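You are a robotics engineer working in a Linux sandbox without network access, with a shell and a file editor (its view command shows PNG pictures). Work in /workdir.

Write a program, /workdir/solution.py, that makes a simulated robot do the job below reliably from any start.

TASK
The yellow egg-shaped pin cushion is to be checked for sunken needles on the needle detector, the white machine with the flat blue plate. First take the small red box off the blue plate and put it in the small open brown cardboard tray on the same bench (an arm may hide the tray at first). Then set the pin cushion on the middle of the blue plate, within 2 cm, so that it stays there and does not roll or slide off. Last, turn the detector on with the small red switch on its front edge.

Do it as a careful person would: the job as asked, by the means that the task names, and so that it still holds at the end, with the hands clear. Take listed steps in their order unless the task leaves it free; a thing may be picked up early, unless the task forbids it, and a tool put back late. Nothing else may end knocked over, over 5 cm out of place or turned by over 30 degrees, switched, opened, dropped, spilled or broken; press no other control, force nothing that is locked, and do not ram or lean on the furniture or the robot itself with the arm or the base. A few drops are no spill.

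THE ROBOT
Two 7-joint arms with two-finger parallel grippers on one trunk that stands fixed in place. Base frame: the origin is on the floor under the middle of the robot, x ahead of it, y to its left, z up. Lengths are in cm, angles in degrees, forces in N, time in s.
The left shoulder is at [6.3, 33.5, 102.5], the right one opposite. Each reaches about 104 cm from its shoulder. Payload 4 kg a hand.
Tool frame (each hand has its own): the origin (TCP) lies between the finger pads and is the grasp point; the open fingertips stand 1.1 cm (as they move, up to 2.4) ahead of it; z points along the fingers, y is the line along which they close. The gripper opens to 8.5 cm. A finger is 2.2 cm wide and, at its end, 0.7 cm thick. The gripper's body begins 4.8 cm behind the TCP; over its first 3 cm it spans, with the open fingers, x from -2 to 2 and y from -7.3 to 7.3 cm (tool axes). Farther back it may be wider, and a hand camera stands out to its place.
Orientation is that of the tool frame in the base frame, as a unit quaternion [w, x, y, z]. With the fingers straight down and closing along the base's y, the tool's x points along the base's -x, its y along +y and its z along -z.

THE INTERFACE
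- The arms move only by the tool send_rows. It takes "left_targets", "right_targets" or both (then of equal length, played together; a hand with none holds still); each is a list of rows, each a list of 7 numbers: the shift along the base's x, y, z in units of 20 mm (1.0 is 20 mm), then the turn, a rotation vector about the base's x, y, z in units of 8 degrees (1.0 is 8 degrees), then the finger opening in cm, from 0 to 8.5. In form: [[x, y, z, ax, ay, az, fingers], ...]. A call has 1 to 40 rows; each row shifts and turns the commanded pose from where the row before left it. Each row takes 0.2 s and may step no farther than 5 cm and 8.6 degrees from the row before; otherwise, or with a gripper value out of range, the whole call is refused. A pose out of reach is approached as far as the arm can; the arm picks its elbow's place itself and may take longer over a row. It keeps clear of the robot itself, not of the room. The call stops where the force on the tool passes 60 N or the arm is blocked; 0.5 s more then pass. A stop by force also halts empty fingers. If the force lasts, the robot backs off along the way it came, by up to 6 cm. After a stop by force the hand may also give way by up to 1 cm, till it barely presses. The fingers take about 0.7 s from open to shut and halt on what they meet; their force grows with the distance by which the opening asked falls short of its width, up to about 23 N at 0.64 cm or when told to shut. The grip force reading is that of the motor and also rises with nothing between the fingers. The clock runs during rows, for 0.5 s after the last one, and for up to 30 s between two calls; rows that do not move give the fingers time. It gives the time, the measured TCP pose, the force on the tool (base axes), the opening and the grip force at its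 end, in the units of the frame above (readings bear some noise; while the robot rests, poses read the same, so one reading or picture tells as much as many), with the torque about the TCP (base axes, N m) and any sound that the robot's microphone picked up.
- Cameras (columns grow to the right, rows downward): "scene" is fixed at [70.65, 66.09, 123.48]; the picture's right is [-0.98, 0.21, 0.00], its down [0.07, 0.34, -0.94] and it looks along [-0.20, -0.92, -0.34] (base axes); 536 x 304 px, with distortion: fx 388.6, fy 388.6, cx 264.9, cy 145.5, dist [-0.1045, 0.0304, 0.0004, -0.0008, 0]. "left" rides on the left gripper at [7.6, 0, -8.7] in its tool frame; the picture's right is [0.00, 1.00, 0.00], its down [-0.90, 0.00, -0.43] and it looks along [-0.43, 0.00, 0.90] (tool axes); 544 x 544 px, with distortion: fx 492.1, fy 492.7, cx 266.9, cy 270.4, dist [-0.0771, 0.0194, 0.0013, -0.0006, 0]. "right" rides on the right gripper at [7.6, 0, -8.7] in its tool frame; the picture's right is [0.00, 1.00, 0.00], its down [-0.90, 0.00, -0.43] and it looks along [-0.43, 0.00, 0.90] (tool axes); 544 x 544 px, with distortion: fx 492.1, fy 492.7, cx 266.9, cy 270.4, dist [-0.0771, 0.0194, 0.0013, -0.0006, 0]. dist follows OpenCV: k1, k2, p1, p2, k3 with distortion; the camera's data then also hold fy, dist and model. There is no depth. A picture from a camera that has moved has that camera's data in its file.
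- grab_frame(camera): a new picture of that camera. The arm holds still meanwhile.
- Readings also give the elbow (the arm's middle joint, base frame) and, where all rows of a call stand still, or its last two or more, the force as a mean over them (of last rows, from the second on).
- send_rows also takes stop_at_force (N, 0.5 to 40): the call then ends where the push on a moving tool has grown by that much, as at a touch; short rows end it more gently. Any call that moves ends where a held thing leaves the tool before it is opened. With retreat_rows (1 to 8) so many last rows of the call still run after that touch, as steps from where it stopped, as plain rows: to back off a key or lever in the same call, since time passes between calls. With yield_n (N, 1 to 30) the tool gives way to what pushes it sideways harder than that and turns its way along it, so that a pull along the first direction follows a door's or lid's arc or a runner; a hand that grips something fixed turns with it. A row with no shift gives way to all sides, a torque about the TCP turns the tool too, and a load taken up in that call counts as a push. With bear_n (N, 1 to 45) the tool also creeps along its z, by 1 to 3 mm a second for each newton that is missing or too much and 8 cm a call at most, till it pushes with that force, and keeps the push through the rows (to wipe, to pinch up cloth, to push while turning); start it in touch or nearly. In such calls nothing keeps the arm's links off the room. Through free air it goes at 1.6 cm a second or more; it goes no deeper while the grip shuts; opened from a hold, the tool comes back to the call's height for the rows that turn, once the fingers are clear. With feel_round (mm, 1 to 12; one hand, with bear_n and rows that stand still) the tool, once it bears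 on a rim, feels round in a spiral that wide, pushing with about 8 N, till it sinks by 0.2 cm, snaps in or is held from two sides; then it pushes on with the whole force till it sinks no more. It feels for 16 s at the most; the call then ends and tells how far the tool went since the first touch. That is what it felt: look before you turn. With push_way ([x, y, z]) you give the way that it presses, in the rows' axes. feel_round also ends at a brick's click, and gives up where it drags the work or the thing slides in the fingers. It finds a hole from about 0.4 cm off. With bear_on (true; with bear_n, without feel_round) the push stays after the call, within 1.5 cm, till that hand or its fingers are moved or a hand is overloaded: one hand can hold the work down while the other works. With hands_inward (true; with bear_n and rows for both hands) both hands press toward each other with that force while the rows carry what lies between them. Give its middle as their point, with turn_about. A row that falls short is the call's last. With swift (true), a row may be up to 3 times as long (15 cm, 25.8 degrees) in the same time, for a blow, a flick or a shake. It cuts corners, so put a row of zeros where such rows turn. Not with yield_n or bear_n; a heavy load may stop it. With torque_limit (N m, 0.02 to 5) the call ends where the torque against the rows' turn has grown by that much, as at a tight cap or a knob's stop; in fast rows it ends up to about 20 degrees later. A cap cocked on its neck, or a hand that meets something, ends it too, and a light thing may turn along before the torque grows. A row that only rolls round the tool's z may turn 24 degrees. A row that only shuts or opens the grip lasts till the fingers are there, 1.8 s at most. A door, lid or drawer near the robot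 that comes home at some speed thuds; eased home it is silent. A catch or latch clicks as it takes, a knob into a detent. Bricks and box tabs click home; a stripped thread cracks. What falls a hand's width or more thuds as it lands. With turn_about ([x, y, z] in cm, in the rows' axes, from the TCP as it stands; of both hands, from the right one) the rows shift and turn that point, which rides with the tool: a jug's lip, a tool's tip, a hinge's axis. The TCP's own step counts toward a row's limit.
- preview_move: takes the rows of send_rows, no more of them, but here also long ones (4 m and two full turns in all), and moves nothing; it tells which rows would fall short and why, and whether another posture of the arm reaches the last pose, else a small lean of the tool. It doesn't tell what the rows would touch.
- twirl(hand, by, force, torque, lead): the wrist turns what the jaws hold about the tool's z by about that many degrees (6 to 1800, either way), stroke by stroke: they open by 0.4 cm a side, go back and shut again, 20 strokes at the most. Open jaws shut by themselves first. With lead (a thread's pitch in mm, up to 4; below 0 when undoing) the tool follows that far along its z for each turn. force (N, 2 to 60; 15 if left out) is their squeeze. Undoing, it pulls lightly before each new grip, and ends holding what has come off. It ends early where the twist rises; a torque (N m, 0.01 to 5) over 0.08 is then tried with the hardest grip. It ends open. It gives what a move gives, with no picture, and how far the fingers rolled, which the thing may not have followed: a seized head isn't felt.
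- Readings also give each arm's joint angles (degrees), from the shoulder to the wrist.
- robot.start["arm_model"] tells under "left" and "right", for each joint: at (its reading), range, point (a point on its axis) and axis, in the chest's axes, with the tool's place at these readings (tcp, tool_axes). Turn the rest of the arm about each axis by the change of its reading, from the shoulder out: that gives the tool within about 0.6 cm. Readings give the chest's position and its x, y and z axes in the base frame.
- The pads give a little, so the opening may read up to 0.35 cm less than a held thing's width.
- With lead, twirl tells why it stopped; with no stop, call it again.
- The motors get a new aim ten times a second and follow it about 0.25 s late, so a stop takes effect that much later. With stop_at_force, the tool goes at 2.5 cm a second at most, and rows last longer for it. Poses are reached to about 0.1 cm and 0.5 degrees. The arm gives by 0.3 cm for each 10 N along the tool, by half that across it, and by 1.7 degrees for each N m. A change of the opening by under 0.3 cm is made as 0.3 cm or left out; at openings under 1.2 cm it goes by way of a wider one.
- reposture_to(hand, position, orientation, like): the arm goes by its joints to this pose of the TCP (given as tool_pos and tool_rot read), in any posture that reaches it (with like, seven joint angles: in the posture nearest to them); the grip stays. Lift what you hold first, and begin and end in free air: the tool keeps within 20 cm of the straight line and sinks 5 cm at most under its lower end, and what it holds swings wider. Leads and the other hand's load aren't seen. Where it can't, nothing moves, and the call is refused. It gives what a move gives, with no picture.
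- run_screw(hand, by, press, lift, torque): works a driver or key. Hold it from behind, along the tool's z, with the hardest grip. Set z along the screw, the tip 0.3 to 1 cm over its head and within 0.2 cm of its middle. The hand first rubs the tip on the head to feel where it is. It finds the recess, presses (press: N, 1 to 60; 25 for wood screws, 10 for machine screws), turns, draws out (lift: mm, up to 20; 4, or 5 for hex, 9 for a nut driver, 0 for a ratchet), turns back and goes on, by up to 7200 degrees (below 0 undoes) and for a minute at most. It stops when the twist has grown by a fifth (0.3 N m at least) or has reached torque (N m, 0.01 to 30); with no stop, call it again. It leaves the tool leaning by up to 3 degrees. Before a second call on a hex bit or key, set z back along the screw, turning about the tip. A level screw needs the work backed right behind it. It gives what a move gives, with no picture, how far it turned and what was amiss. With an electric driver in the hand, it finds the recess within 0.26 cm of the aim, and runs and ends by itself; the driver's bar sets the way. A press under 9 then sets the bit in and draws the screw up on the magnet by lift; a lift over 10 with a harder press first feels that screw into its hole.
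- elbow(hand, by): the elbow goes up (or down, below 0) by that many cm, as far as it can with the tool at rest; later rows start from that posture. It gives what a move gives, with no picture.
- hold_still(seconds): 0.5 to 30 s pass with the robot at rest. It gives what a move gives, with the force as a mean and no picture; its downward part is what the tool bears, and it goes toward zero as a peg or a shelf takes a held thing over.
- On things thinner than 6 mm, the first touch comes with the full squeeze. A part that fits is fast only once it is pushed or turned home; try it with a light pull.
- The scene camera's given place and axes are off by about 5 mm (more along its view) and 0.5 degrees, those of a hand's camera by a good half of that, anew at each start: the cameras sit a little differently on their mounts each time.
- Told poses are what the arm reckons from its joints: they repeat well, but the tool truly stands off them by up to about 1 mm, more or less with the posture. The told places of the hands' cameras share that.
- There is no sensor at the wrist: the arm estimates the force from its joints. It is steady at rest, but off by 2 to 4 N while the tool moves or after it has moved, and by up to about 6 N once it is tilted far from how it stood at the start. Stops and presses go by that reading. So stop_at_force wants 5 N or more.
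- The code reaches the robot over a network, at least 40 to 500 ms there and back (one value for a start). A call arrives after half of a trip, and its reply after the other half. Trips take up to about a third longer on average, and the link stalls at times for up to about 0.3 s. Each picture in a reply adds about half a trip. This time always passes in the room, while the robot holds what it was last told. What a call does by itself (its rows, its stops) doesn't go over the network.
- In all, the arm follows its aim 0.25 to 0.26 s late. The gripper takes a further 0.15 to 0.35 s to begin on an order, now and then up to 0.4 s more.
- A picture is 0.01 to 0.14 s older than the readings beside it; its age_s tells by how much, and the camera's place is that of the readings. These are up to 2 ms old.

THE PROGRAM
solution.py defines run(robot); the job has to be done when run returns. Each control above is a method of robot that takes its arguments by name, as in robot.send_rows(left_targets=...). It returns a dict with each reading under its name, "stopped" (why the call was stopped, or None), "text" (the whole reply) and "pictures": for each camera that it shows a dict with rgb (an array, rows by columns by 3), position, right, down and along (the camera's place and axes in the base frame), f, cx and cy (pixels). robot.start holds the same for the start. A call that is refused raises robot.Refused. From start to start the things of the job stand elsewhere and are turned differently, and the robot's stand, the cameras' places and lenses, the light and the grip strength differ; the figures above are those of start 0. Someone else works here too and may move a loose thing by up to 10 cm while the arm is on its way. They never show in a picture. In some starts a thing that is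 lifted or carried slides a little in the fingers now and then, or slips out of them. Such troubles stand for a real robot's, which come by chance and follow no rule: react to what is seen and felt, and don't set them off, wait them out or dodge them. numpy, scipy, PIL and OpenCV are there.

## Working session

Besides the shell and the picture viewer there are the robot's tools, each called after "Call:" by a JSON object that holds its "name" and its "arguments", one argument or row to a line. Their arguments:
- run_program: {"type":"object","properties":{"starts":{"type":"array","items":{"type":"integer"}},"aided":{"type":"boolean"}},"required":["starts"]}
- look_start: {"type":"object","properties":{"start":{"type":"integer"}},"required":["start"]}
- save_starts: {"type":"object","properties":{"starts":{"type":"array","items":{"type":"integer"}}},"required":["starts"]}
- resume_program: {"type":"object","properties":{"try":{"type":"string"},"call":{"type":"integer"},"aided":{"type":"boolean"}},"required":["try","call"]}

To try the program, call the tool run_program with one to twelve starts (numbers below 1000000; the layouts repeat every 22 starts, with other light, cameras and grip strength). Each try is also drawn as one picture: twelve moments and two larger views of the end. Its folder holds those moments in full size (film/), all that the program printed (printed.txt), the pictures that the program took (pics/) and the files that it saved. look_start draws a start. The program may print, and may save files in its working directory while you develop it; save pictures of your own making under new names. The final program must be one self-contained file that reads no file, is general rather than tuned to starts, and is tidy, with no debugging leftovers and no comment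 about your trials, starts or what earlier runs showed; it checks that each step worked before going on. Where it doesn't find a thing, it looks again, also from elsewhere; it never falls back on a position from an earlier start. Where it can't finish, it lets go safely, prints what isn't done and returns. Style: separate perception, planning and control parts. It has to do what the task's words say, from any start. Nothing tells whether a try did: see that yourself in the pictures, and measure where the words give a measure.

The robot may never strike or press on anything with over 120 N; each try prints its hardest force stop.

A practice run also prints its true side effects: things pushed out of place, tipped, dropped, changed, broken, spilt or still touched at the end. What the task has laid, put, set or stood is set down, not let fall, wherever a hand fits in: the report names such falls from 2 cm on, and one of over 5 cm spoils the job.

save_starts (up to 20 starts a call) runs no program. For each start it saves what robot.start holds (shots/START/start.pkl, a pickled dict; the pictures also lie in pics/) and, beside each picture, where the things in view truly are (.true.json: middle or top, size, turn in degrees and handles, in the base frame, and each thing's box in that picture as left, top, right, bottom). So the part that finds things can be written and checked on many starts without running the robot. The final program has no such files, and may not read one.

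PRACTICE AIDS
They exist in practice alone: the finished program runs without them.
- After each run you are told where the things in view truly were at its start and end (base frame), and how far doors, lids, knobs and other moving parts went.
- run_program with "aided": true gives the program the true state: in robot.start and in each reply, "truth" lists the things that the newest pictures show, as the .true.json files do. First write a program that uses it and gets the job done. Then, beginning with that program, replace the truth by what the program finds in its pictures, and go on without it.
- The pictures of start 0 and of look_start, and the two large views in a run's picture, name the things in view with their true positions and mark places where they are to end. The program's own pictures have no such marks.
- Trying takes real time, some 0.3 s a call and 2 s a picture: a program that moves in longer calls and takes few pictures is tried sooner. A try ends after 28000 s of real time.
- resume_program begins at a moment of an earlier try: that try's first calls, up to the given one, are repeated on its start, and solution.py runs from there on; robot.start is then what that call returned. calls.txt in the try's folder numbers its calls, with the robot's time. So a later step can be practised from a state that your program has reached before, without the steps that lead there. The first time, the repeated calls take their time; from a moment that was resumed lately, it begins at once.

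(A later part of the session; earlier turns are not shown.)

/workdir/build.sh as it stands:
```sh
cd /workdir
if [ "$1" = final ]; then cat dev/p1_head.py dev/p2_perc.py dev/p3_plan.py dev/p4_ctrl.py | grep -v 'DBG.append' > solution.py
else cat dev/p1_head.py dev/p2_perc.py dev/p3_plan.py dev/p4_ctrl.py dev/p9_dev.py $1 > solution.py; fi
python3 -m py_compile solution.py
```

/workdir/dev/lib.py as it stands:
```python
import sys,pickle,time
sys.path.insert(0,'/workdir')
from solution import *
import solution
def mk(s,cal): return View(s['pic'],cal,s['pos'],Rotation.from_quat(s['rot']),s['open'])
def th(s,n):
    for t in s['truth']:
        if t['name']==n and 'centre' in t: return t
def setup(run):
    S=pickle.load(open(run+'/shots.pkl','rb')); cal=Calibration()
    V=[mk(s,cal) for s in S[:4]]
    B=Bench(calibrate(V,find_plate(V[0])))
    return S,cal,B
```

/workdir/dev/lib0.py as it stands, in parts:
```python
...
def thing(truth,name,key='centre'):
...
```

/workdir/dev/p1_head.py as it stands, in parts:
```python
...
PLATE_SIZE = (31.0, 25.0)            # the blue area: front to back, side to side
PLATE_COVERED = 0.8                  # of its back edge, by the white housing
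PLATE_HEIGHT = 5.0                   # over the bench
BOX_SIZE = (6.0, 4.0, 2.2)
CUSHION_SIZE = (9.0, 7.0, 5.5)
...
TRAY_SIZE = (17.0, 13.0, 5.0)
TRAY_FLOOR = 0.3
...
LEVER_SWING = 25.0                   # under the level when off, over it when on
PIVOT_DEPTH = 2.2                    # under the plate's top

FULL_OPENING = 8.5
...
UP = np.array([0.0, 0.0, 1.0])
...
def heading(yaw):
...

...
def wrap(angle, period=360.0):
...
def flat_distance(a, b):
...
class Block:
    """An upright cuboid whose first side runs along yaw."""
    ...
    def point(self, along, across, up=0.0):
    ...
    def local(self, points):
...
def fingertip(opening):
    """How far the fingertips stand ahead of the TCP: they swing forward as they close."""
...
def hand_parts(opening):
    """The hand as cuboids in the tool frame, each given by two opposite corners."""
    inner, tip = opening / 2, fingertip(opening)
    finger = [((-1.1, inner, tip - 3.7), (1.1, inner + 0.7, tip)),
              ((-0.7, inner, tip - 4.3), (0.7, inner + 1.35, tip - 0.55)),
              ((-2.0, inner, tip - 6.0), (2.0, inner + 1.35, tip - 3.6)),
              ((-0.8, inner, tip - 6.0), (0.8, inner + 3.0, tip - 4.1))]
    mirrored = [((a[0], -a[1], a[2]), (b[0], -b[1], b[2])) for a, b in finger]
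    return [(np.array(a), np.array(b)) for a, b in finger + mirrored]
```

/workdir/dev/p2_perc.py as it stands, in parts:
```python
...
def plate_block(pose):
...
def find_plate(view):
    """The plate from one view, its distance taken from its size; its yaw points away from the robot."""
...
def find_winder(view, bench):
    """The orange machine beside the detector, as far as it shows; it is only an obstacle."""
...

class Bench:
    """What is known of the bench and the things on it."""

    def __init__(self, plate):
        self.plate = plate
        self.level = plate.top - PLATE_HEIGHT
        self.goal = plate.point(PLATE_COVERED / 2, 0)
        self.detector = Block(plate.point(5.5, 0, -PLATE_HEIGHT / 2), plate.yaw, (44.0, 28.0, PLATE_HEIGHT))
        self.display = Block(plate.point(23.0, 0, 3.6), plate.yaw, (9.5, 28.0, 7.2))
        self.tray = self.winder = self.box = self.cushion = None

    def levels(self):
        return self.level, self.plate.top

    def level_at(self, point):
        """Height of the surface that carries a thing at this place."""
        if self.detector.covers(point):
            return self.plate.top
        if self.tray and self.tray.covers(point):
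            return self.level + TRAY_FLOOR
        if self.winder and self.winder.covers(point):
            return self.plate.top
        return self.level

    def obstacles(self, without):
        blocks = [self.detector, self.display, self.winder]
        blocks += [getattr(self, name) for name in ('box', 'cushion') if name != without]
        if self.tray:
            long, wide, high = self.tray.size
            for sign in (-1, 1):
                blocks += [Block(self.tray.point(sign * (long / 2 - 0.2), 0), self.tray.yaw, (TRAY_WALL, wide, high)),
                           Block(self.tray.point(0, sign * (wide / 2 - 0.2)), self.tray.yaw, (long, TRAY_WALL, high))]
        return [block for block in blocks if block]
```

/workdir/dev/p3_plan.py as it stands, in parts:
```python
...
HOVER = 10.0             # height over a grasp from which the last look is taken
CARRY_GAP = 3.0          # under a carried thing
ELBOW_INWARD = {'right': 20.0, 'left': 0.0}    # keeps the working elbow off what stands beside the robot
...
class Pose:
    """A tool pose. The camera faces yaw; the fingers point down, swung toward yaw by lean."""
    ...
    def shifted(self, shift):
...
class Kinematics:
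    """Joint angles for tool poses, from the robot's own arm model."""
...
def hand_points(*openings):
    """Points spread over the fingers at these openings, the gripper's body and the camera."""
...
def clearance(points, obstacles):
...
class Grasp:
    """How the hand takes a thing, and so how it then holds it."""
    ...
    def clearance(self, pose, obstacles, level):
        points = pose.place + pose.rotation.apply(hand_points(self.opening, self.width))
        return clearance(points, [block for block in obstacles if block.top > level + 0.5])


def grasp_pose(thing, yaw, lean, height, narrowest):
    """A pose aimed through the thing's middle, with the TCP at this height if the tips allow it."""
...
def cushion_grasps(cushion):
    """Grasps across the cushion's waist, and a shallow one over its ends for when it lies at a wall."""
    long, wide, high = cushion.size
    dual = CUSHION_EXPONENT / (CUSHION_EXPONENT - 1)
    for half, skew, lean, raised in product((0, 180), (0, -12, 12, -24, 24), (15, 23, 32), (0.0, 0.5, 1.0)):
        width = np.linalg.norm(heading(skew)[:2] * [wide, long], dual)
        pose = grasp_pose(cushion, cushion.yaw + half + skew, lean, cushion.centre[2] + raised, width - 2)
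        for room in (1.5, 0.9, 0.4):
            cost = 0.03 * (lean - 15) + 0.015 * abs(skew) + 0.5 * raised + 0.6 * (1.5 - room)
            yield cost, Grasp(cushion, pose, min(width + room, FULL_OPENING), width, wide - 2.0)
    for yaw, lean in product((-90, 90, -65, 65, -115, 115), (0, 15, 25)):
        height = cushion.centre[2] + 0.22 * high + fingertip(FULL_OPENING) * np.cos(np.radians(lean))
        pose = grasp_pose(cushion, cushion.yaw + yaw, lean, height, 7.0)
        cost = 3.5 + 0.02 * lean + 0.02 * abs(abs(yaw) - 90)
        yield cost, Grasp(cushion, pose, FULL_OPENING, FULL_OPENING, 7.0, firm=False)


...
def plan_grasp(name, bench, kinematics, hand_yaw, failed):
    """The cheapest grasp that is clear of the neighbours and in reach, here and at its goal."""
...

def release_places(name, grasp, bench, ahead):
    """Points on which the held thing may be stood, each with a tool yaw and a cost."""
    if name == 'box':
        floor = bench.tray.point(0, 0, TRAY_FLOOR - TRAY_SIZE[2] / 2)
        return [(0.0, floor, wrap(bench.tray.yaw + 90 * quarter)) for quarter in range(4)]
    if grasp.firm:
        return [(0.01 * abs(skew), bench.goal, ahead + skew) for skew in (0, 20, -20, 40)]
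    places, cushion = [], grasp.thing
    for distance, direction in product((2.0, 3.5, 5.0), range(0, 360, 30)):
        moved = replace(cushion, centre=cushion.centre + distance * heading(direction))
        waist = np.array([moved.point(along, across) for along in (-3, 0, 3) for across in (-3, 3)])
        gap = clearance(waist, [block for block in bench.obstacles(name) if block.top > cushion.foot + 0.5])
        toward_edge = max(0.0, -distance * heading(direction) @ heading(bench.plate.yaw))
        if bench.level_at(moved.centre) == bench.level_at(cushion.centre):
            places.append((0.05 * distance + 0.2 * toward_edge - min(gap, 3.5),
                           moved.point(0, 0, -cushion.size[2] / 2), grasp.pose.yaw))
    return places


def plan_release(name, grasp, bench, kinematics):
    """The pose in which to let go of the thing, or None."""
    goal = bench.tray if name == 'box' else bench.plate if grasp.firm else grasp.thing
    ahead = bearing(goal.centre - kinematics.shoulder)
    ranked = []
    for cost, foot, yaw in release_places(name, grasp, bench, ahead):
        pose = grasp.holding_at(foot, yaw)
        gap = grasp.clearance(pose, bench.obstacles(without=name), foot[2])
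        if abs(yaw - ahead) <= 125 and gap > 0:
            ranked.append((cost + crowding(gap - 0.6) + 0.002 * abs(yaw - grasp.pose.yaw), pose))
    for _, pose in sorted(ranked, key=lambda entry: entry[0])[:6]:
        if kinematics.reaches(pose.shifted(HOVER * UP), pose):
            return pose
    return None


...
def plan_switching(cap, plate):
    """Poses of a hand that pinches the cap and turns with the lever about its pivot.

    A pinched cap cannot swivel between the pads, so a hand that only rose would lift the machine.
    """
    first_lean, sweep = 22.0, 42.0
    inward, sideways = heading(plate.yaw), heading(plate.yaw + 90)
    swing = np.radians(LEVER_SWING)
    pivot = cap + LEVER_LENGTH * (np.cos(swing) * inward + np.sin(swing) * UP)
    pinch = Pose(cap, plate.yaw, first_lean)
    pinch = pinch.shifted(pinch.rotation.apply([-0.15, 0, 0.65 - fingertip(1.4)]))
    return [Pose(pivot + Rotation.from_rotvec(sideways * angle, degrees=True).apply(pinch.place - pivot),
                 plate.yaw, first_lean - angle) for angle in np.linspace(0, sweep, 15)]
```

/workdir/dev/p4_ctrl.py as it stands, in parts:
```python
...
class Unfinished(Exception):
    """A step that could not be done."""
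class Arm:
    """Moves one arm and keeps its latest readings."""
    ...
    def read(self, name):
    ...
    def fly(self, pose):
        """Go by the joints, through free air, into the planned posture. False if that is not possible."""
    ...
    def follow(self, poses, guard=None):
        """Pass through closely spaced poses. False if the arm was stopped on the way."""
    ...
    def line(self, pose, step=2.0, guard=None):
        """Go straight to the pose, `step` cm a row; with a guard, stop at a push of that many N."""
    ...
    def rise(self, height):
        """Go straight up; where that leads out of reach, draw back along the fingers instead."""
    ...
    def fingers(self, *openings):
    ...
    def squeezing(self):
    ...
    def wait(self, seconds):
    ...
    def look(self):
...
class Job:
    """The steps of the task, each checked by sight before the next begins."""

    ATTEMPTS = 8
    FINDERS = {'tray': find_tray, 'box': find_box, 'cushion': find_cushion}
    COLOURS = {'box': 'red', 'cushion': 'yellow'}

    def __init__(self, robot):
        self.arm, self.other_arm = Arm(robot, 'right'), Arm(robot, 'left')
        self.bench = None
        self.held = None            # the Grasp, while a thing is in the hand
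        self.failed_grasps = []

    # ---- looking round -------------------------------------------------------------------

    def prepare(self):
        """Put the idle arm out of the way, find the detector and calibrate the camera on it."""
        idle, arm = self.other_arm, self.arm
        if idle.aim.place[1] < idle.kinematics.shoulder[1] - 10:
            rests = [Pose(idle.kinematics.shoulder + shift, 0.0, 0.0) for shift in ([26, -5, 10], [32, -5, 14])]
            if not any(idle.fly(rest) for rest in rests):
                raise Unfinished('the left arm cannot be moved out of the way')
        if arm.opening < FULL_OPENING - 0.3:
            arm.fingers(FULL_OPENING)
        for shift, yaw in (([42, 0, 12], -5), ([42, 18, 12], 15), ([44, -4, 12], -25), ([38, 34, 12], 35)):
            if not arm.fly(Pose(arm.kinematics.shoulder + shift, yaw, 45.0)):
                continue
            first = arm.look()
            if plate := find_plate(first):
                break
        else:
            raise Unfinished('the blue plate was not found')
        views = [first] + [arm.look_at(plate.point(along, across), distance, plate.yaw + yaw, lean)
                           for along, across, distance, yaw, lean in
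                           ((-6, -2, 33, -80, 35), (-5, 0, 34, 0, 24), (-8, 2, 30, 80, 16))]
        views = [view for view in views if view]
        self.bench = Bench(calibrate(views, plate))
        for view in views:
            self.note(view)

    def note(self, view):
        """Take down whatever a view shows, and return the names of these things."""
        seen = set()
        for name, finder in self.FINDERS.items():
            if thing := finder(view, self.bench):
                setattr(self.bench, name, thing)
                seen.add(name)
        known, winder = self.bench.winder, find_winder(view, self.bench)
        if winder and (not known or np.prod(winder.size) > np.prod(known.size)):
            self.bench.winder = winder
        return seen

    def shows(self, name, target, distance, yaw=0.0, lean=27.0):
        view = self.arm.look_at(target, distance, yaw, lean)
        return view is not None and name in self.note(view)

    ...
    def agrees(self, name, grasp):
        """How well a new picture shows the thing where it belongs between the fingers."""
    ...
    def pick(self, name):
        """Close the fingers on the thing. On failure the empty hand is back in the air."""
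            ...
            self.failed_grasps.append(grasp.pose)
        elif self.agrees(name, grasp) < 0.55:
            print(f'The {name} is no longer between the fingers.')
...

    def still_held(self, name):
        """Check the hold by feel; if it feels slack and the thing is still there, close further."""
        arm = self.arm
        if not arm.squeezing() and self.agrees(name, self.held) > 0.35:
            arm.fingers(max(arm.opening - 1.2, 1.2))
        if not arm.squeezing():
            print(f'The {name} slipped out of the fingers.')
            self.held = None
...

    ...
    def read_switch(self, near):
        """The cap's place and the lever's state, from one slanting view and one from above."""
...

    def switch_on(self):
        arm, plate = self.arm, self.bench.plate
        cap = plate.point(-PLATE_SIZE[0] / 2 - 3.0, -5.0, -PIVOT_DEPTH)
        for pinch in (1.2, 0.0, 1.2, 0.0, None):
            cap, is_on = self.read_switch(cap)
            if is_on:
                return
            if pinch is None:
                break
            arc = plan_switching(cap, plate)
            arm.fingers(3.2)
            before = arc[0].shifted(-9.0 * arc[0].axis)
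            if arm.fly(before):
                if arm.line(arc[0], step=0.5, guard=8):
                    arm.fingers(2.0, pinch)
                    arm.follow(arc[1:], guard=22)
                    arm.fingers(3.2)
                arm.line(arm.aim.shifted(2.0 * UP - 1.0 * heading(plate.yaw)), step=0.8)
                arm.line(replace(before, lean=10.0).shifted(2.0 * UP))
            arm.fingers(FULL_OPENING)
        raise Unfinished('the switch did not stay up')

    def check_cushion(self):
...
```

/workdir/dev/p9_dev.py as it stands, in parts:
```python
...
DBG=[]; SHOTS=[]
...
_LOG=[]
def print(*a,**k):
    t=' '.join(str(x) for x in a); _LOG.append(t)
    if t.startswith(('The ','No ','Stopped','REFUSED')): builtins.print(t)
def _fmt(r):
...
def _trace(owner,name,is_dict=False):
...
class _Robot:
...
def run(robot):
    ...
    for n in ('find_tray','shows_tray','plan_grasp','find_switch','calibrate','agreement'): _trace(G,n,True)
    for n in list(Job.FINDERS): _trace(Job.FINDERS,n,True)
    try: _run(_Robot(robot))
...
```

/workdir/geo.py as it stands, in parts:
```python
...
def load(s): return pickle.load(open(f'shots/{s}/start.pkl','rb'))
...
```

View /workdir/v/a.png

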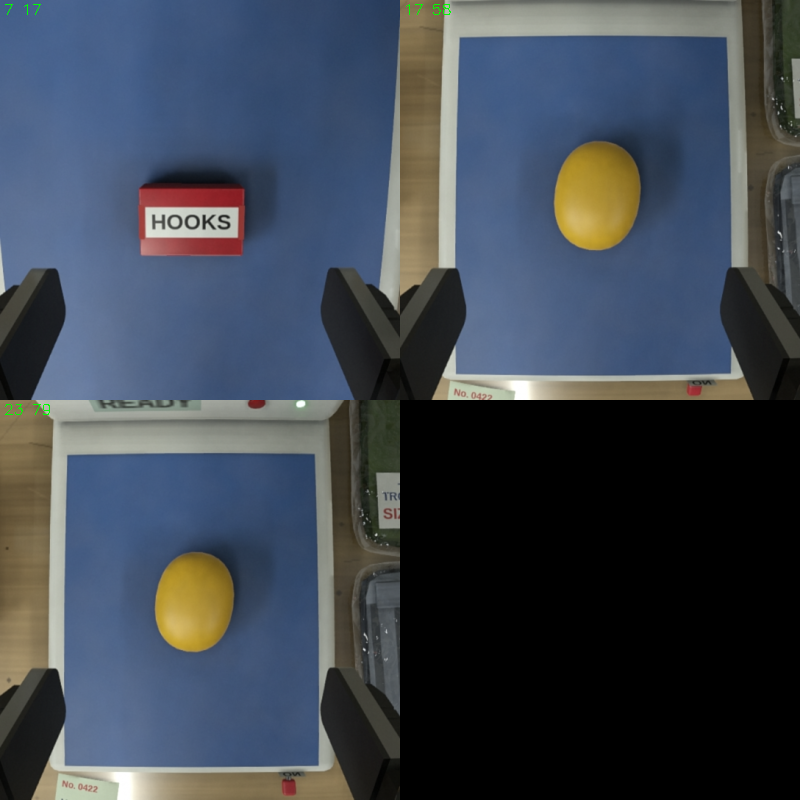

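```bash
cd /workdir && python3 - <<'E'
def sub(p,*pairs):
    s=open(p).read()
    for a,b in pairs:
        assert a in s,(p,a)
        s=s.replace(a,b)
    open(p,'w').write(s)
sub('dev/p1_head.py',
 ("((-0.7, inner, tip - 4.3), (0.7, inner + 1.35, tip - 0.55))","((-1.0, inner, tip - 4.3), (1.0, inner + 1.4, tip - 0.55))"),
 ("(2.0, inner + 1.35, tip - 3.6)","(2.0, inner + 1.4, tip - 3.6)"))
s=open('dev/p2_perc.py').read()
a=s.index("        self.plate = plate\n        self.level");b=s.index("    def levels(self)")
s=s[:a]+'''        self.level = plate.top - PLATE_HEIGHT
        self.tray = self.winder = self.box = self.cushion = None
        self.place_detector(plate)

    def place_detector(self, plate):
        self.plate = plate
        self.goal = plate.point(PLATE_COVERED / 2, 0)
        self.detector = Block(plate.point(5.5, 0, -PLATE_HEIGHT / 2), plate.yaw, (44.0, 28.0, PLATE_HEIGHT))
        self.display = Block(plate.point(23.0, 0, 3.6), plate.yaw, (9.5, 28.0, 7.2))

    def update(self, view):
        """Take down whatever a view shows, and return the names of the loose things in it."""
        plate = find_plate(view)
        if plate and abs(plate.top - self.plate.top) < 0.6 and flat_distance(plate.centre, self.plate.centre) > 0.8:
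            self.place_detector(replace(plate, centre=np.array([*plate.centre[:2], self.plate.top])))
            DBG.append(print('PLATE MOVED',plate))
        seen = set()
        for name, finder in FINDERS.items():
            if thing := finder(view, self):
                setattr(self, name, thing)
                seen.add(name)
        winder = find_winder(view, self)
        if winder and (not self.winder or np.prod(winder.size) > np.prod(self.winder.size)):
            self.winder = winder
        return seen

'''+s[b:]
s=s.replace("class Bench:","FINDERS = {'tray': find_tray, 'box': find_box, 'cushion': find_cushion}\n\n\nclass Bench:")
open('dev/p2_perc.py','w').write(s)
s=open('dev/p4_ctrl.py').read()
a=s.index("    def note(self, view)");b=s.index("    def shows(self")
s=s[:a]+s[b:]
open('dev/p4_ctrl.py','w').write(s)
sub('dev/p4_ctrl.py',
 ("    FINDERS = {'tray': find_tray, 'box': find_box, 'cushion': find_cushion}\n",""),
 ("self.note(view)","self.bench.update(view)"),("self.FINDERS","FINDERS"),
 ('''        """Check the hold by feel; if it feels slack and the thing is still there, close further."""
        arm = self.arm
        if not arm.squeezing() and self.agrees(name, self.held) > 0.35:
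            arm.fingers(max(arm.opening - 1.2, 1.2))
        if not arm.squeezing():
''','''        if not self.arm.squeezing():
'''),
 ('''        for pinch in (1.2, 0.0, 1.2, 0.0, None):
            cap, is_on = self.read_switch(cap)
            if is_on:
                return
            if pinch is None:
                break
            arc = plan_switching(cap, plate)
            arm.fingers(3.2)
            before = arc[0].shifted(-9.0 * arc[0].axis)
            if arm.fly(before):
                if arm.line(arc[0], step=0.5, guard=8):
                    arm.fingers(2.0, pinch)
                    arm.follow(arc[1:], guard=22)
                    arm.fingers(3.2)
                arm.line(arm.aim.shifted(2.0 * UP - 1.0 * heading(plate.yaw)), step=0.8)
                arm.line(replace(before, lean=10.0).shifted(2.0 * UP))
            arm.fingers(FULL_OPENING)
        raise Unfinished('the switch did not stay up')
''','''        for attempt in range(self.ATTEMPTS + 1):
            cap, is_on = self.read_switch(cap)
            if is_on:
                return
            if attempt < self.ATTEMPTS:
                self.turn_lever(plan_switching(cap, self.bench.plate), hard=attempt % 2)
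        raise Unfinished('the switch did not stay up')
'''),
 ('''    def switch_on(self):
        arm, plate = self.arm, self.bench.plate
        cap = plate.point(''','''    def turn_lever(self, arc, hard):
        """Pinch the switch's cap, take it along the arc, let go and back away."""
        arm = self.arm
        before = arc[0].shifted(-9.0 * arc[0].axis)
        arm.fingers(CAP_WIDTH + 1.8)
        if arm.fly(before):
            if arm.line(arc[0], step=0.5, guard=8):
                arm.fingers(CAP_WIDTH + 0.6, CAP_WIDTH - 0.2)
                if hard or arm.read('finger_force') < 12:
                    arm.fingers(0.0)
                arm.follow(arc[1:], guard=22)
                arm.fingers(CAP_WIDTH + 1.8)
            arm.line(arm.aim.shifted(2.0 * UP - 1.0 * heading(before.yaw)), step=0.8)
            arm.line(replace(before, lean=10.0).shifted(2.0 * UP))
        arm.fingers(FULL_OPENING)

    def switch_on(self):
        cap = self.bench.plate.point('''))
sub('dev/p1_head.py',("PIVOT_DEPTH = 2.2 ","CAP_WIDTH = 1.4\nPIVOT_DEPTH = 2.2 "))
sub('dev/p3_plan.py',("first_lean, sweep = 22.0, 42.0","first_lean, sweep = 28.0, 2 * LEVER_SWING - 1"),("fingertip(1.4)","fingertip(CAP_WIDTH)"),
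 ("np.linspace(0, sweep, 15)","np.linspace(0, sweep, 17)"),("CARRY_GAP = 3.0 ","CARRY_GAP = 2.5 "),
 ('''    for half, skew, lean, raised in product((0, 180), (0, -12, 12, -24, 24), (15, 23, 32), (0.0, 0.5, 1.0)):
        width = np.linalg.norm(heading(skew)[:2] * [wide, long], dual)
        pose = grasp_pose(cushion, cushion.yaw + half + skew, lean, cushion.centre[2] + raised, width - 2)
        for room in (1.5, 0.9, 0.4):
            cost = 0.03 * (lean - 15) + 0.015 * abs(skew) + 0.5 * raised + 0.6 * (1.5 - room)
            yield cost, Grasp(cushion, pose, min(width + room, FULL_OPENING), width, wide - 2.0)
''','''    for half, skew, lean, raised in product((0, 180), (0, -12, 12, -24, 24), (15, 23, 32), (-0.4, 0.3, 1.0)):
        yaw, width = cushion.yaw + half + skew, np.linalg.norm(heading(skew)[:2] * [wide, long], dual)
        slack = (FULL_OPENING - width) / 2
        for aside, opening in ((0, FULL_OPENING), (0, width + 0.6), *((shift * sign, FULL_OPENING)
                               for shift in (slack - 0.2, slack + 0.3) for sign in (-1, 1))):
            centred = replace(cushion, centre=cushion.centre + aside * heading(yaw + 90))
            pose = grasp_pose(centred, yaw, lean, cushion.centre[2] + raised, width - 0.5)
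            room = (opening - width) / 2 - abs(aside)
            cost = 0.03 * (lean - 15) + 0.02 * abs(skew) + 0.6 * raised + 0.6 * (1.0 - room) + 0.5 * (room < 0)
            yield cost, Grasp(centred, pose, min(opening, FULL_OPENING), width, wide - 2.2)
'''))
sub('dev/p9_dev.py',("for n in list(Job.FINDERS): _trace(Job.FINDERS,n,True)","for n in list(FINDERS): _trace(FINDERS,n,True)"),("'Stopped','REFUSED'","'Stopped','REFUSED','PLATE'"))
E
bash build.sh; cat > dev/t_plan.py <<'E'
from lib import *
st=pickle.load(open('shots/0/start.pkl','rb'));K=Kinematics(st,'right')
B=Bench(plate_block([73,-40,83,0]));B.tray=Block(np.array([58,-2,80.5]),90,TRAY_SIZE);B.winder=Block(np.array([78.5,-2,80.9]),90,(28,16,5.8))
B.box=Block(np.array([58,-2,79.4]),90,BOX_SIZE)
for (x,y,yaw) in ((60,-18,0),(63,-20.3,0),(63,-21,0),(63,-21.5,0),(63,-22,0),(63,-22.5,0),(63,-22.3,20),(63,-21.8,45),(63,-21.5,90),(60,-14.1,0),(66.5,-15,80),(75,-20,0),(80,-21,90),(52.7,-32,90),(68,-20,60)):
    B.cushion=Block(np.array([x,y,80.75]),yaw,CUSHION_SIZE);t=time.time()
    g=plan_grasp('cushion',B,K,0,[])
    if not g: print(x,y,yaw,None,time.time()-t);continue
    print(x,y,yaw,solution._fmt(g),'shift',g.thing.centre-B.cushion.centre,'gap %.2f'%g.clearance(g.pose,B.obstacles('cushion'),78),'->',solution._fmt(plan_release('cushion',g,B,K)),'%.1fs'%(time.time()-t))
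E
python3 dev/t_plan.py
```

```text
(no output)
```

```bash
cd /workdir && sed -i 's/^from lib import \*/from lib import *\nfrom builtins import print/' dev/t_plan.py && sed -i 's/^import solution$/import solution\nfrom builtins import print/' dev/lib.py && python3 dev/t_plan.py
```

```text
60 -18 0 G P[ 59.92 -18.    81.05] 0 15 op 8.5 w 7.0 firm True shift [0. 0. 0.] gap 0.79 -> P[ 73.32 -39.99  86.05] -6 15 1.0s
63 -20.3 0 G P[ 62.92 -20.3   81.05] 0 15 op 7.6 w 7.0 firm True shift [0. 0. 0.] gap 0.29 -> P[ 73.32 -39.99  86.05] -6 15 1.0s
63 -21 0 G P[ 62.92 -19.95  81.05] 0 15 op 8.5 w 7.0 firm True shift [0.   1.05 0.  ] gap 0.29 -> P[ 73.32 -39.99  86.05] -6 15 1.0s
63 -21.5 0 G P[ 63.   -21.5   83.01] 90 0 op 8.5 w 8.5 firm False shift [0. 0. 0.] gap 3.40 -> P[ 63.   -19.5   83.01] 90 0 1.2s
63 -22 0 G P[ 63.   -22.    83.01] 90 0 op 8.5 w 8.5 firm False shift [0. 0. 0.] gap 2.90 -> P[ 63.   -18.5   83.01] 90 0 1.2s
63 -22.5 0 G P[ 63.   -22.5   83.01] 90 0 op 8.5 w 8.5 firm False shift [0. 0. 0.] gap 2.40 -> P[ 63.   -19.    83.01] 90 0 1.2s
63 -22.3 20 G P[ 63.   -22.3   83.01] -70 0 op 8.5 w 8.5 firm False shift [0. 0. 0.] gap 0.83 -> P[ 63.   -18.8   83.01] -70 0 1.2s
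63 -21.8 45 G P[ 62.96 -21.9   80.35] -111 15 op 8.5 w 7.6 firm True shift [0. 0. 0.] gap 0.95 -> P[ 73.51 -40.01  85.35] -6 15 1.2s
63 -21.5 90 G P[ 63.   -21.4   80.38] 90 15 op 8.5 w 7.0 firm True shift [0. 0. 0.] gap 1.78 -> P[ 73.5  -40.01  85.38] -6 15 1.7s
60 -14.1 0 G P[ 60.1  -13.05  80.38] 0 15 op 8.5 w 7.0 firm True shift [0.   1.05 0.  ] gap 0.30 -> P[ 73.5  -40.01  85.38] -6 15 1.0s
66.5 -15 80 G P[ 66.35 -15.22  81.75] 56 15 op 8.5 w 7.6 firm True shift [0. 0. 0.] gap 0.26 -> P[ 73.13 -39.97  86.75] -6 15 1.5s
75 -20 0 G P[ 75.   -20.6   82.98] 90 15 op 8.5 w 8.5 firm False shift [0. 0. 0.] gap 3.26 -> P[ 73.27 -21.6   82.98] 90 15 1.2s
80 -21 90 G P[ 79.61 -20.76  80.39] 78 23 op 8.5 w 7.2 firm True shift [-0.43  0.09  0.  ] gap 0.79 -> P[ 73.55 -40.02  85.39] -6 23 2.6s
52.7 -32 90 G P[ 52.7  -32.    83.01] 0 0 op 8.5 w 8.5 firm False shift [0. 0. 0.] gap 2.70 -> P[ 49.67 -30.25  83.01] 0 0 2.0s
68 -20 60 G P[ 68.05 -19.91  80.38] 60 15 op 8.5 w 7.0 firm True shift [0. 0. 0.] gap 0.84 -> P[ 73.5  -40.01  85.38] -6 15 1.3s
```

```bash
cd /workdir && cat > dev/sub.py <<'E'
def sub(p,*pairs):
    s=open(p).read()
    for a,b in pairs:
        assert a in s,(p,a)
        s=s.replace(a,b)
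    open(p,'w').write(s)
def between(p,a,b,new):
    s=open(p).read(); i=s.index(a); j=s.index(b,i)
    open(p,'w').write(s[:i]+new+s[j:])
E
python3 - <<'E'
import sys; sys.path.insert(0,'dev')
from sub import *
sub('dev/p3_plan.py',("hand_points(self.opening, self.width)","hand_points(self.opening, self.width, self.squeeze)"),
 ("(0, -12, 12, -24, 24), (15, 23, 32)","(0, -12, 12, -24, 24, -36, 36), (15, 23, 32)"),
 ("width, wide - 2.2)","width, (wide + width) / 2 - 2.2)"))
between('dev/p3_plan.py',"def release_places","def plan_release",'''def roomy_places(cushion, bench):
    """Points to which a hemmed-in cushion can be slid; the more room beside its waist, the cheaper."""
    walls = [block for block in bench.obstacles(without='cushion') if block.top > cushion.foot + 0.5]
    long, wide, high = np.divide(cushion.size, 2)
    girth = np.array([cushion.point(long * x, wide * y) for x, y, _ in map(heading, range(0, 360, 15))])
    waist = np.array([cushion.point(along, across) for along in (-1.5, 1.5) for across in (-wide, wide)])
    tightest = min(clearance(girth, walls), 0.3) - 0.25
    for direction in range(0, 360, 15):
        for distance in range(1, 15):
            shift = distance * heading(direction)
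            foot = cushion.point(0, 0, -high) + shift
            if clearance(girth + shift, walls) < tightest or bench.level_at(foot) != bench.level_at(cushion.centre):
                break
            near_edge = max(0.0, -bench.plate.local(foot)[0] - PLATE_SIZE[0] / 2 - 4.0)
            yield 0.06 * distance + 0.6 * near_edge - min(clearance(waist + shift, walls), 3.4), foot


def release_places(name, grasp, bench, ahead):
    """Points on which the held thing may be stood, each with a cost and a tool yaw."""
    if name == 'box':
        floor = bench.tray.point(0, 0, TRAY_FLOOR - TRAY_SIZE[2] / 2)
        return [(0.0, floor, wrap(bench.tray.yaw + 90 * quarter)) for quarter in range(4)]
    if grasp.firm:
        return [(0.01 * abs(skew), bench.goal, ahead + skew) for skew in (0, 20, -20, 40)]
    places = sorted(roomy_places(grasp.thing, bench), key=lambda entry: entry[0])
    return [(cost, foot, grasp.pose.yaw) for cost, foot in places[:30]]


''')
E
bash build.sh; python3 dev/t_plan.py; cat > dev/x_wall.py <<'E'
_run2=run
def run(robot):
    r=_Robot(robot); arm=Arm(r,'right'); arm.opening=4.8
    arm.line(Pose(np.array([63.,-19.6,86.]),0,15)); arm.line(Pose(np.array([63.,-19.6,81.1]),0,15),step=.3)
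    arm.fingers(6,7,7.6); arm.rise(10); arm.fingers(1.5)
    arm.line(Pose(np.array([63.,-13.6,91.]),0,0)); arm.line(Pose(np.array([63.,-13.6,80.9]),0,0),step=.6,guard=8)
    arm.line(Pose(np.array([63.,-17.5,80.9]),0,0),step=.15); arm.line(Pose(np.array([63.,-15.5,80.9]),0,0),step=.3); arm.rise(15); arm.fingers(8.5); arm.wait(2); arm.look()
    builtins.print(_LOG[-1])
    robot.start.update({k:v for k,v in arm.readings.items() if k.startswith('right_')})
    _run2(robot)
E
bash build.sh dev/x_wall.py; grep -E "^(38|39|40) " runs/007_start6/printed.txt | cut -c1-100
```

```text
60 -18 0 G P[ 59.92 -18.    81.05] 0 15 op 8.5 w 7.0 firm True shift [0. 0. 0.] gap 0.79 -> P[ 73.32 -39.99  86.05] -6 15 1.7s
63 -20.3 0 G P[ 62.92 -20.3   81.05] 0 15 op 7.6 w 7.0 firm True shift [0. 0. 0.] gap 0.29 -> P[ 73.32 -39.99  86.05] -6 15 1.7s
63 -21 0 G P[ 62.92 -19.95  81.05] 0 15 op 8.5 w 7.0 firm True shift [0.   1.05 0.  ] gap 0.29 -> P[ 73.32 -39.99  86.05] -6 15 1.7s
63 -21.5 0 G P[ 63.   -21.5   83.01] 90 0 op 8.5 w 8.5 firm False shift [0. 0. 0.] gap 3.23 -> P[ 64.5  -18.9   83.01] 90 0 2.1s
63 -22 0 G P[ 63.   -22.    83.01] 90 0 op 8.5 w 8.5 firm False shift [0. 0. 0.] gap 2.86 -> P[ 63.   -19.    83.01] 90 0 2.1s
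63 -22.5 0 G P[ 63.   -22.5   83.01] 90 0 op 8.5 w 8.5 firm False shift [0. 0. 0.] gap 2.40 -> P[ 65.   -19.04  83.01] 90 0 2.1s
63 -22.3 20 G P[ 63.   -22.3   83.01] -70 0 op 8.5 w 8.5 firm False shift [0. 0. 0.] gap 0.83 -> P[ 63.   -18.3   83.01] -70 0 2.1s
63 -21.8 45 G P[ 62.96 -21.9   80.35] -111 15 op 8.5 w 7.6 firm True shift [0. 0. 0.] gap 0.95 -> P[ 73.51 -40.01  85.35] -6 15 2.1s
63 -21.5 90 G P[ 63.   -21.4   80.38] 90 15 op 8.5 w 7.0 firm True shift [0. 0. 0.] gap 1.78 -> P[ 73.5  -40.01  85.38] -6 15 2.8s
60 -14.1 0 G P[ 60.   -14.1   83.01] 90 0 op 8.5 w 8.5 firm False shift [0. 0. 0.] gap 2.25 -> P[ 58.96 -17.96  83.01] 90 0 2.3s
66.5 -15 80 G P[ 66.26 -15.35  81.75] 56 23 op 8.5 w 7.6 firm True shift [0. 0. 0.] gap 0.29 -> P[ 72.98 -39.96  86.75] -6 23 2.6s
75 -20 0 G P[ 75.   -20.6   82.98] 90 15 op 8.5 w 8.5 firm False shift [0. 0. 0.] gap 3.13 -> P[ 66.   -20.6   82.98] 90 15 2.1s
80 -21 90 G P[ 79.61 -20.76  80.39] 78 23 op 8.5 w 7.2 firm True shift [-0.43  0.09  0.  ] gap 0.79 -> P[ 73.55 -40.02  85.39] -6 23 3.8s
52.7 -32 90 G P[ 52.7  -32.    83.01] 0 0 op 8.5 w 8.5 firm False shift [0. 0. 0.] gap 2.70 -> P[ 52.7  -21.    83.01] 0 0 3.4s
68 -20 60 G P[ 68.05 -19.91  80.38] 60 15 op 8.5 w 7.0 firm True shift [0. 0. 0.] gap 0.84 -> P[ 73.5  -40.01  85.38] -6 15 2.3s
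38 send 104.0 [62.05, -17.44, 81.34] F [-2.1, 0.9, 10.1] op 5.63 12.6 E [ 32. -14. 130.]  
39 send 107.0 [61.99, -17.54, 88.93] F [-0.1, 1.4, 0.3] op 5.36 8.7 E [ 29. -15. 133.]  
40 send 110.8 [73.54, -39.96, 88.89] F [-0.1, 1.1, 1.3] op 5.4 7.5 E [ 37. -35. 131.]  
```

Call:
{"name": "resume_program", "arguments": {
  "try": "007_start6",
  "call": 39,
  "aided": true
}}

```text
start 6: the program ran to its end; ended at 381 s after 104 calls; force stops 0; side effects: none; picture: runs/009_start6/film.png
truly, at the start (base frame, cm): hook box middle [73.5, -40.0, 84.1], turned -90.0 degrees; bits tray top [58.0, -2.0, 78.5], turned -90.0 degrees; pin cushion middle [61.9, -17.5, 80.7], turned 65.0 degrees; needle detector plate top [73.5, -40.0, 83.0], turned -90.0 degrees; needle detector power switch middle [54.9, -50.0, 80.1], turned to -0.0 degrees (shut 0.0, open 50.0); bits tray middle [58.0, -2.0, 80.5], turned -90.0 degrees; jacket on a hanger middle [22.6, -72.1, 109.1], turned -92.0 degrees; work ticket middle [51.5, -28.0, 78.1], its own corners [[49.5, -24.2, 78.0], [48.5, -31.1, 78.0], [53.5, -31.8, 78.0], [54.5, -24.9, 78.0]], 100% lying open; empty spool middle [56.0, 13.0, 79.2], turned -90.0 degrees; ribbon winder zero key middle [70.7, -11.0, 81.0], slid to -0.0 (shut 0.0, open 0.4); jacket on a hanger middle [14.6, -72.2, 109.1], turned -89.0 degrees; ribbon winder crank middle [81.8, -2.0, 90.5], turned to 0.0 degrees (shut 0.0, open 360.0); take-up turntable middle [78.5, -11.0, 83.9], turned to 0.0 degrees (shut 0.0, open 360.0); shirt button middle [54.3, 20.8, 78.5], turned -43.0 degrees; blazer button middle [57.7, 20.8, 78.5], turned -60.0 degrees; ribbon winder middle [78.5, -2.0, 82.7], turned -90.0 degrees
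truly, at the end (base frame, cm): hook box middle [57.8, -2.1, 79.4], turned -90.0 degrees; bits tray top [58.0, -2.0, 78.5], turned -90.0 degrees; pin cushion middle [73.5, -40.1, 85.7], turned 87.0 degrees; needle detector plate top [73.5, -40.1, 83.0], turned -90.0 degrees; needle detector power switch middle [54.9, -50.1, 81.5], turned to 49.5 degrees (shut 0.0, open 50.0); needle detector middle [78.5, -40.1, 84.2], turned -90.0 degrees; sixth row fourth notion drawer middle [98.7, -33.7, 117.0], slid to 0.0 (shut 0.0, open 12.8); sixth row fifth notion drawer middle [98.7, -47.5, 117.0], slid to 0.0 (shut 0.0, open 12.8); fifth row fourth notion drawer middle [98.7, -33.7, 126.3], slid to 0.0 (shut 0.0, open 12.8); fifth row fifth notion drawer middle [98.7, -47.5, 126.3], slid to 0.0 (shut 0.0, open 12.8); sixth row third notion drawer middle [98.7, -19.9, 117.0], slid to 0.0 (shut 0.0, open 12.8); work ticket middle [51.5, -28.0, 78.1], its own corners [[49.5, -24.2, 78.0], [48.5, -31.1, 78.0], [53.5, -31.8, 78.0], [54.5, -24.9, 78.0]], 100% lying open; sixth row sixth notion drawer middle [98.7, -61.3, 117.0], slid to 0.0 (shut 0.0, open 12.8); take-up turntable middle [78.5, -11.0, 83.9], turned to 0.0 degrees (shut 0.0, open 360.0); ribbon winder zero key middle [70.7, -11.0, 81.0], slid to -0.0 (shut 0.0, open 0.4); fifth row third notion drawer middle [98.7, -19.9, 126.3], slid to 0.0 (shut 0.0, open 12.8)
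truly, parts that move: needle detector power switch turns from 0 (shut) to 50 (open) degrees: -0 at the start, -0 to 49.5 on the way, 49.5 at the end; ribbon winder zero key slides from 0 (shut) to 4 (open) mm: -0 at the start, -0 to -0 on the way, -0 at the end; ribbon winder crank turns from 0 (shut) to 360 (open) degrees: 0 at the start, 0 to 0 on the way, 0 at the end; take-up turntable turns from 0 (shut) to 360 (open) degrees: 0 at the start, 0 to 0 on the way, 0 at the end; sixth row fourth notion drawer slides from 0 (shut) to 128 (open) mm: 0 at the start, 0 to 0 on the way, 0 at the end; sixth row fifth notion drawer slides from 0 (shut) to 128 (open) mm: 0 at the start, 0 to 0 on the way, 0 at the end; sixth row third notion drawer slides from 0 (shut) to 128 (open) mm: 0 at the start, 0 to 0 on the way, 0 at the end; fifth row fourth notion drawer slides from 0 (shut) to 128 (open) mm: 0 at the start, 0 to 0 on the way, 0 at the end
13 PIC0 box[57.8, -2.0, 79.4]-90.0/0 cushion[62.9, -22.1, 80.7]99.0/0 tray[58.0, -2.0, 80.5]-90.0/0
The cushion is no longer between the fingers.
```

```bash
cd /workdir; cat > lg.sh <<'E'
# lg.sh RUN from to : compact log
awk -v a=$2 -v b=$3 '/^[0-9]+ /{n=$1} n>=a&&n<=b' $1/log.txt | sed -E 's/ (switch|tray)\[[^]]*\][^ ]*//g; s/ E \[[^]]*\]//; s/STOP stopped in row ([0-9]+) \(right hand\): the force on the tool changed.*/touch r\1/; s/STOP stopped in row ([0-9]+) \(right hand\): the held thing left.*/LEFT r\1/; s/np.float64//g; s/([0-9]\.[0-9]{2})[0-9]+/\1/g; s/  +/ /g' | grep -v "^ tray" | cut -c1-130
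E
bash lg.sh runs/009_start6 34 98 | sed -E 's/ box\[[^]]*\][^ ]*//' | grep -v "^ box\|repo"
```

```text
34 send 226.2 [63.05, -22.19, 93.13] F [-0.5, -0.6, 1.5] op 8.51 0.1 
35 send 231.0 [62.96, -22.22, 83.0] F [0.4, 0.5, 2.4] op 8.51 0.0 
36 PIC14 cushion[62.9, -22.1, 80.7]99.0/0
 agreement 0.85 
37 send 235.2 [63.08, -22.23, 83.25] F [-0.2, 0.5, 2.1] op 7.16 3.0 LEFT r4
38 send 236.6 [63.09, -22.23, 83.59] F [0.5, 0.4, 0.7] op 7.13 2.0 LEFT r1
39 send 237.6 [63.08, -22.23, 83.6] F [0.5, 0.6, 0.2] op 7.13 1.6 
40 send 239.8 [63.05, -19.15, 83.61] F [0.2, -0.7, 3.7] op 7.07 2.1 
41 send 242.2 [63.05, -19.2, 83.14] F [-0.4, -0.2, 2.1] op 7.16 3.8 touch r8
42 send 244.4 [62.98, -19.23, 83.16] F [-0.2, 1.1, 1.5] op 8.51 0.1 
43 send 246.6 [63.01, -19.21, 93.16] F [0.2, 0.4, 1.1] op 8.51 0.0 
45 PIC15 cushion[63.2, -19.2, 80.7]101.0/0
 cushion B[ 63.26 -19.19 80.81] 7 [9. 7. 5.5] 
 plan_grasp G P[ 63. -19.22 81.81] 7 15 op 8.5 w 7.0 firm True 
47 PIC16 cushion[63.2, -19.2, 80.7]101.0/0
 cushion B[ 63.27 -19.29 80.81] 9 [9. 7. 5.5] 
 plan_grasp G P[ 63. -19.33 81.81] 9 15 op 8.5 w 7.0 firm True 
48 send 259.7 [62.95, -19.31, 91.79] F [-0.8, 1.0, 1.6] op 8.51 0.0 
49 send 264.5 [62.99, -19.32, 81.79] F [0.0, -1.1, 3.4] op 8.51 0.5 
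50 PIC17 cushion[66.0, -20.1, 80.7]99.0/0
 agreement 0.41 
The cushion is no longer between the fingers.
51 send 267.3 [62.94, -19.36, 91.83] F [0.7, -0.4, 1.4] op 8.51 0.0 
53 PIC18 cushion[66.0, -20.1, 80.7]99.0/0
 cushion B[ 65.97 -20.08 80.81] 9 [9. 7. 5.5] 
 plan_grasp G P[ 65.62 -19.57 81.81] 9 15 op 8.5 w 7.0 firm True 
55 PIC19 cushion[66.0, -20.1, 80.7]99.0/0
 cushion B[ 66.01 -20.21 80.81] 7 [9. 7. 5.5] 
 plan_grasp G P[ 65.67 -19.7 81.81] 7 15 op 8.5 w 7.0 firm True 
56 send 276.6 [65.66, -19.66, 91.82] F [-0.1, -0.4, 2.2] op 8.51 0.0 
57 send 281.4 [65.67, -19.72, 81.79] F [-0.5, 1.0, 2.0] op 8.51 0.1 
58 PIC20 cushion[66.0, -20.1, 80.7]99.0/0
 agreement 0.85 
59 send 284.2 [65.72, -19.67, 82.23] F [-1.0, 0.1, 6.4] op 5.24 10.8 
60 send 287.2 [65.67, -19.71, 90.07] F [0.2, 1.0, 0.7] op 5.11 7.4 
61 send 290.6 [73.23, -40.08, 90.01] F [0.5, 1.3, 2.2] op 5.11 7.8 
62 send 292.2 [73.22, -40.07, 88.55] F [-0.1, 1.1, 1.0] op 5.11 7.5 
63 send 295.4 [73.25, -40.08, 87.26] F [0.0, -0.5, 3.1] op 5.17 8.2 touch r12
64 send 297.2 [73.2, -40.05, 87.23] F [-0.7, 1.0, 3.2] op 5.17 7.5 touch r5
65 send 299.9 [73.21, -40.04, 87.22] F [-0.4, 1.2, 2.7] op 8.51 0.0 
66 send 302.1 [73.15, -40.17, 97.32] F [0.0, 2.0, 0.5] op 8.51 0.0 
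68 PIC21 cushion[73.5, -40.1, 85.7]87.0/0
 cushion B[ 73.54 -40.22 85.81] -3 [9. 7. 5.5] 
69 hold 307.0 [69.38, -40.15, 104.85] F [0.3, 0.2, 1.2] op 8.51 0.1 
70 PIC22 cushion[73.5, -40.1, 85.7]87.0/0
Done: set the pin cushion on the middle of the plate.
72 PIC23 cushion[73.5, -40.1, 85.7]87.0/0
74 PIC24 cushion[73.5, -40.1, 85.7]87.0/0
 find_switch (array([ 54.66, -50.26, 79.93]), False) ((0.16), (1.17))
75 send 329.7 [53.07, -45.17, 93.02] F [-1.0, 0.2, 0.6] op 3.17 0.0 
77 send 337.4 [53.81, -50.29, 81.38] F [-1.0, 0.2, 1.1] op 3.17 0.0 
78 send 339.6 [53.79, -50.13, 81.38] F [1.0, 2.8, 1.4] op 1.4 19.6 
79 send 343.5 [55.17, -50.11, 83.25] F [0.7, 5.0, -2.3] op 1.4 19.6 ['heard: click']
80 send 345.9 [55.17, -50.12, 83.26] F [0.8, 0.3, 1.8] op 3.17 0.0 
81 send 347.3 [54.26, -50.29, 85.41] F [1.0, 0.4, 0.6] op 3.17 0.1 
82 send 349.6 [49.56, -50.22, 91.37] F [0.4, -0.1, 1.3] op 3.17 0.0 
83 send 351.4 [49.58, -50.23, 91.35] F [0.5, -0.2, 1.5] op 8.51 0.0 
85 PIC25 cushion[73.5, -40.1, 85.7]87.0/0
87 PIC26 cushion[73.5, -40.1, 85.7]87.0/0
 find_switch (array([ 54.68, -50.2 , 81.79]), True) ((0.24), (0.99))
Done: turn the detector on.
89 PIC27 cushion[73.5, -40.1, 85.7]87.0/0
 cushion B[ 73.55 -40.21 85.81] -3 [9. 7. 5.5] 
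90 hold 380.4 [69.81, -40.2, 107.57] F [-0.3, -0.2, 0.3] op 8.51 0.0 
91 PIC28 cushion[73.5, -40.1, 85.7]87.0/0
Done: make sure that the pin cushion has stayed in place.
```

```bash
cd /workdir && sed -i 's/self.agrees(name, grasp) < 0.55/self.agrees(name, grasp) < 0.7/' dev/p4_ctrl.py && bash build.sh && cat > stat.sh <<'E'
for r in "$@"; do echo "== $r $(grep -c PIC $r/log.txt) pics; agree $(grep agreement $r/log.txt | awk '{printf $2" "}'); tray $(grep shows_tray $r/log.txt | sed -E 's/.*float64\((....).*/\1/' | xargs); sw $(grep find_switch $r/log.txt | sed -E 's/np.float64//g; s/([0-9]\.[0-9]{2})[0-9]+/\1/g; s/.*\]\), //; s/[()]//g' | xargs) ; left $(grep -c 'held thing left' $r/log.txt) click $(grep -c click $r/log.txt)"; done
E
```

```text
(no output)
```

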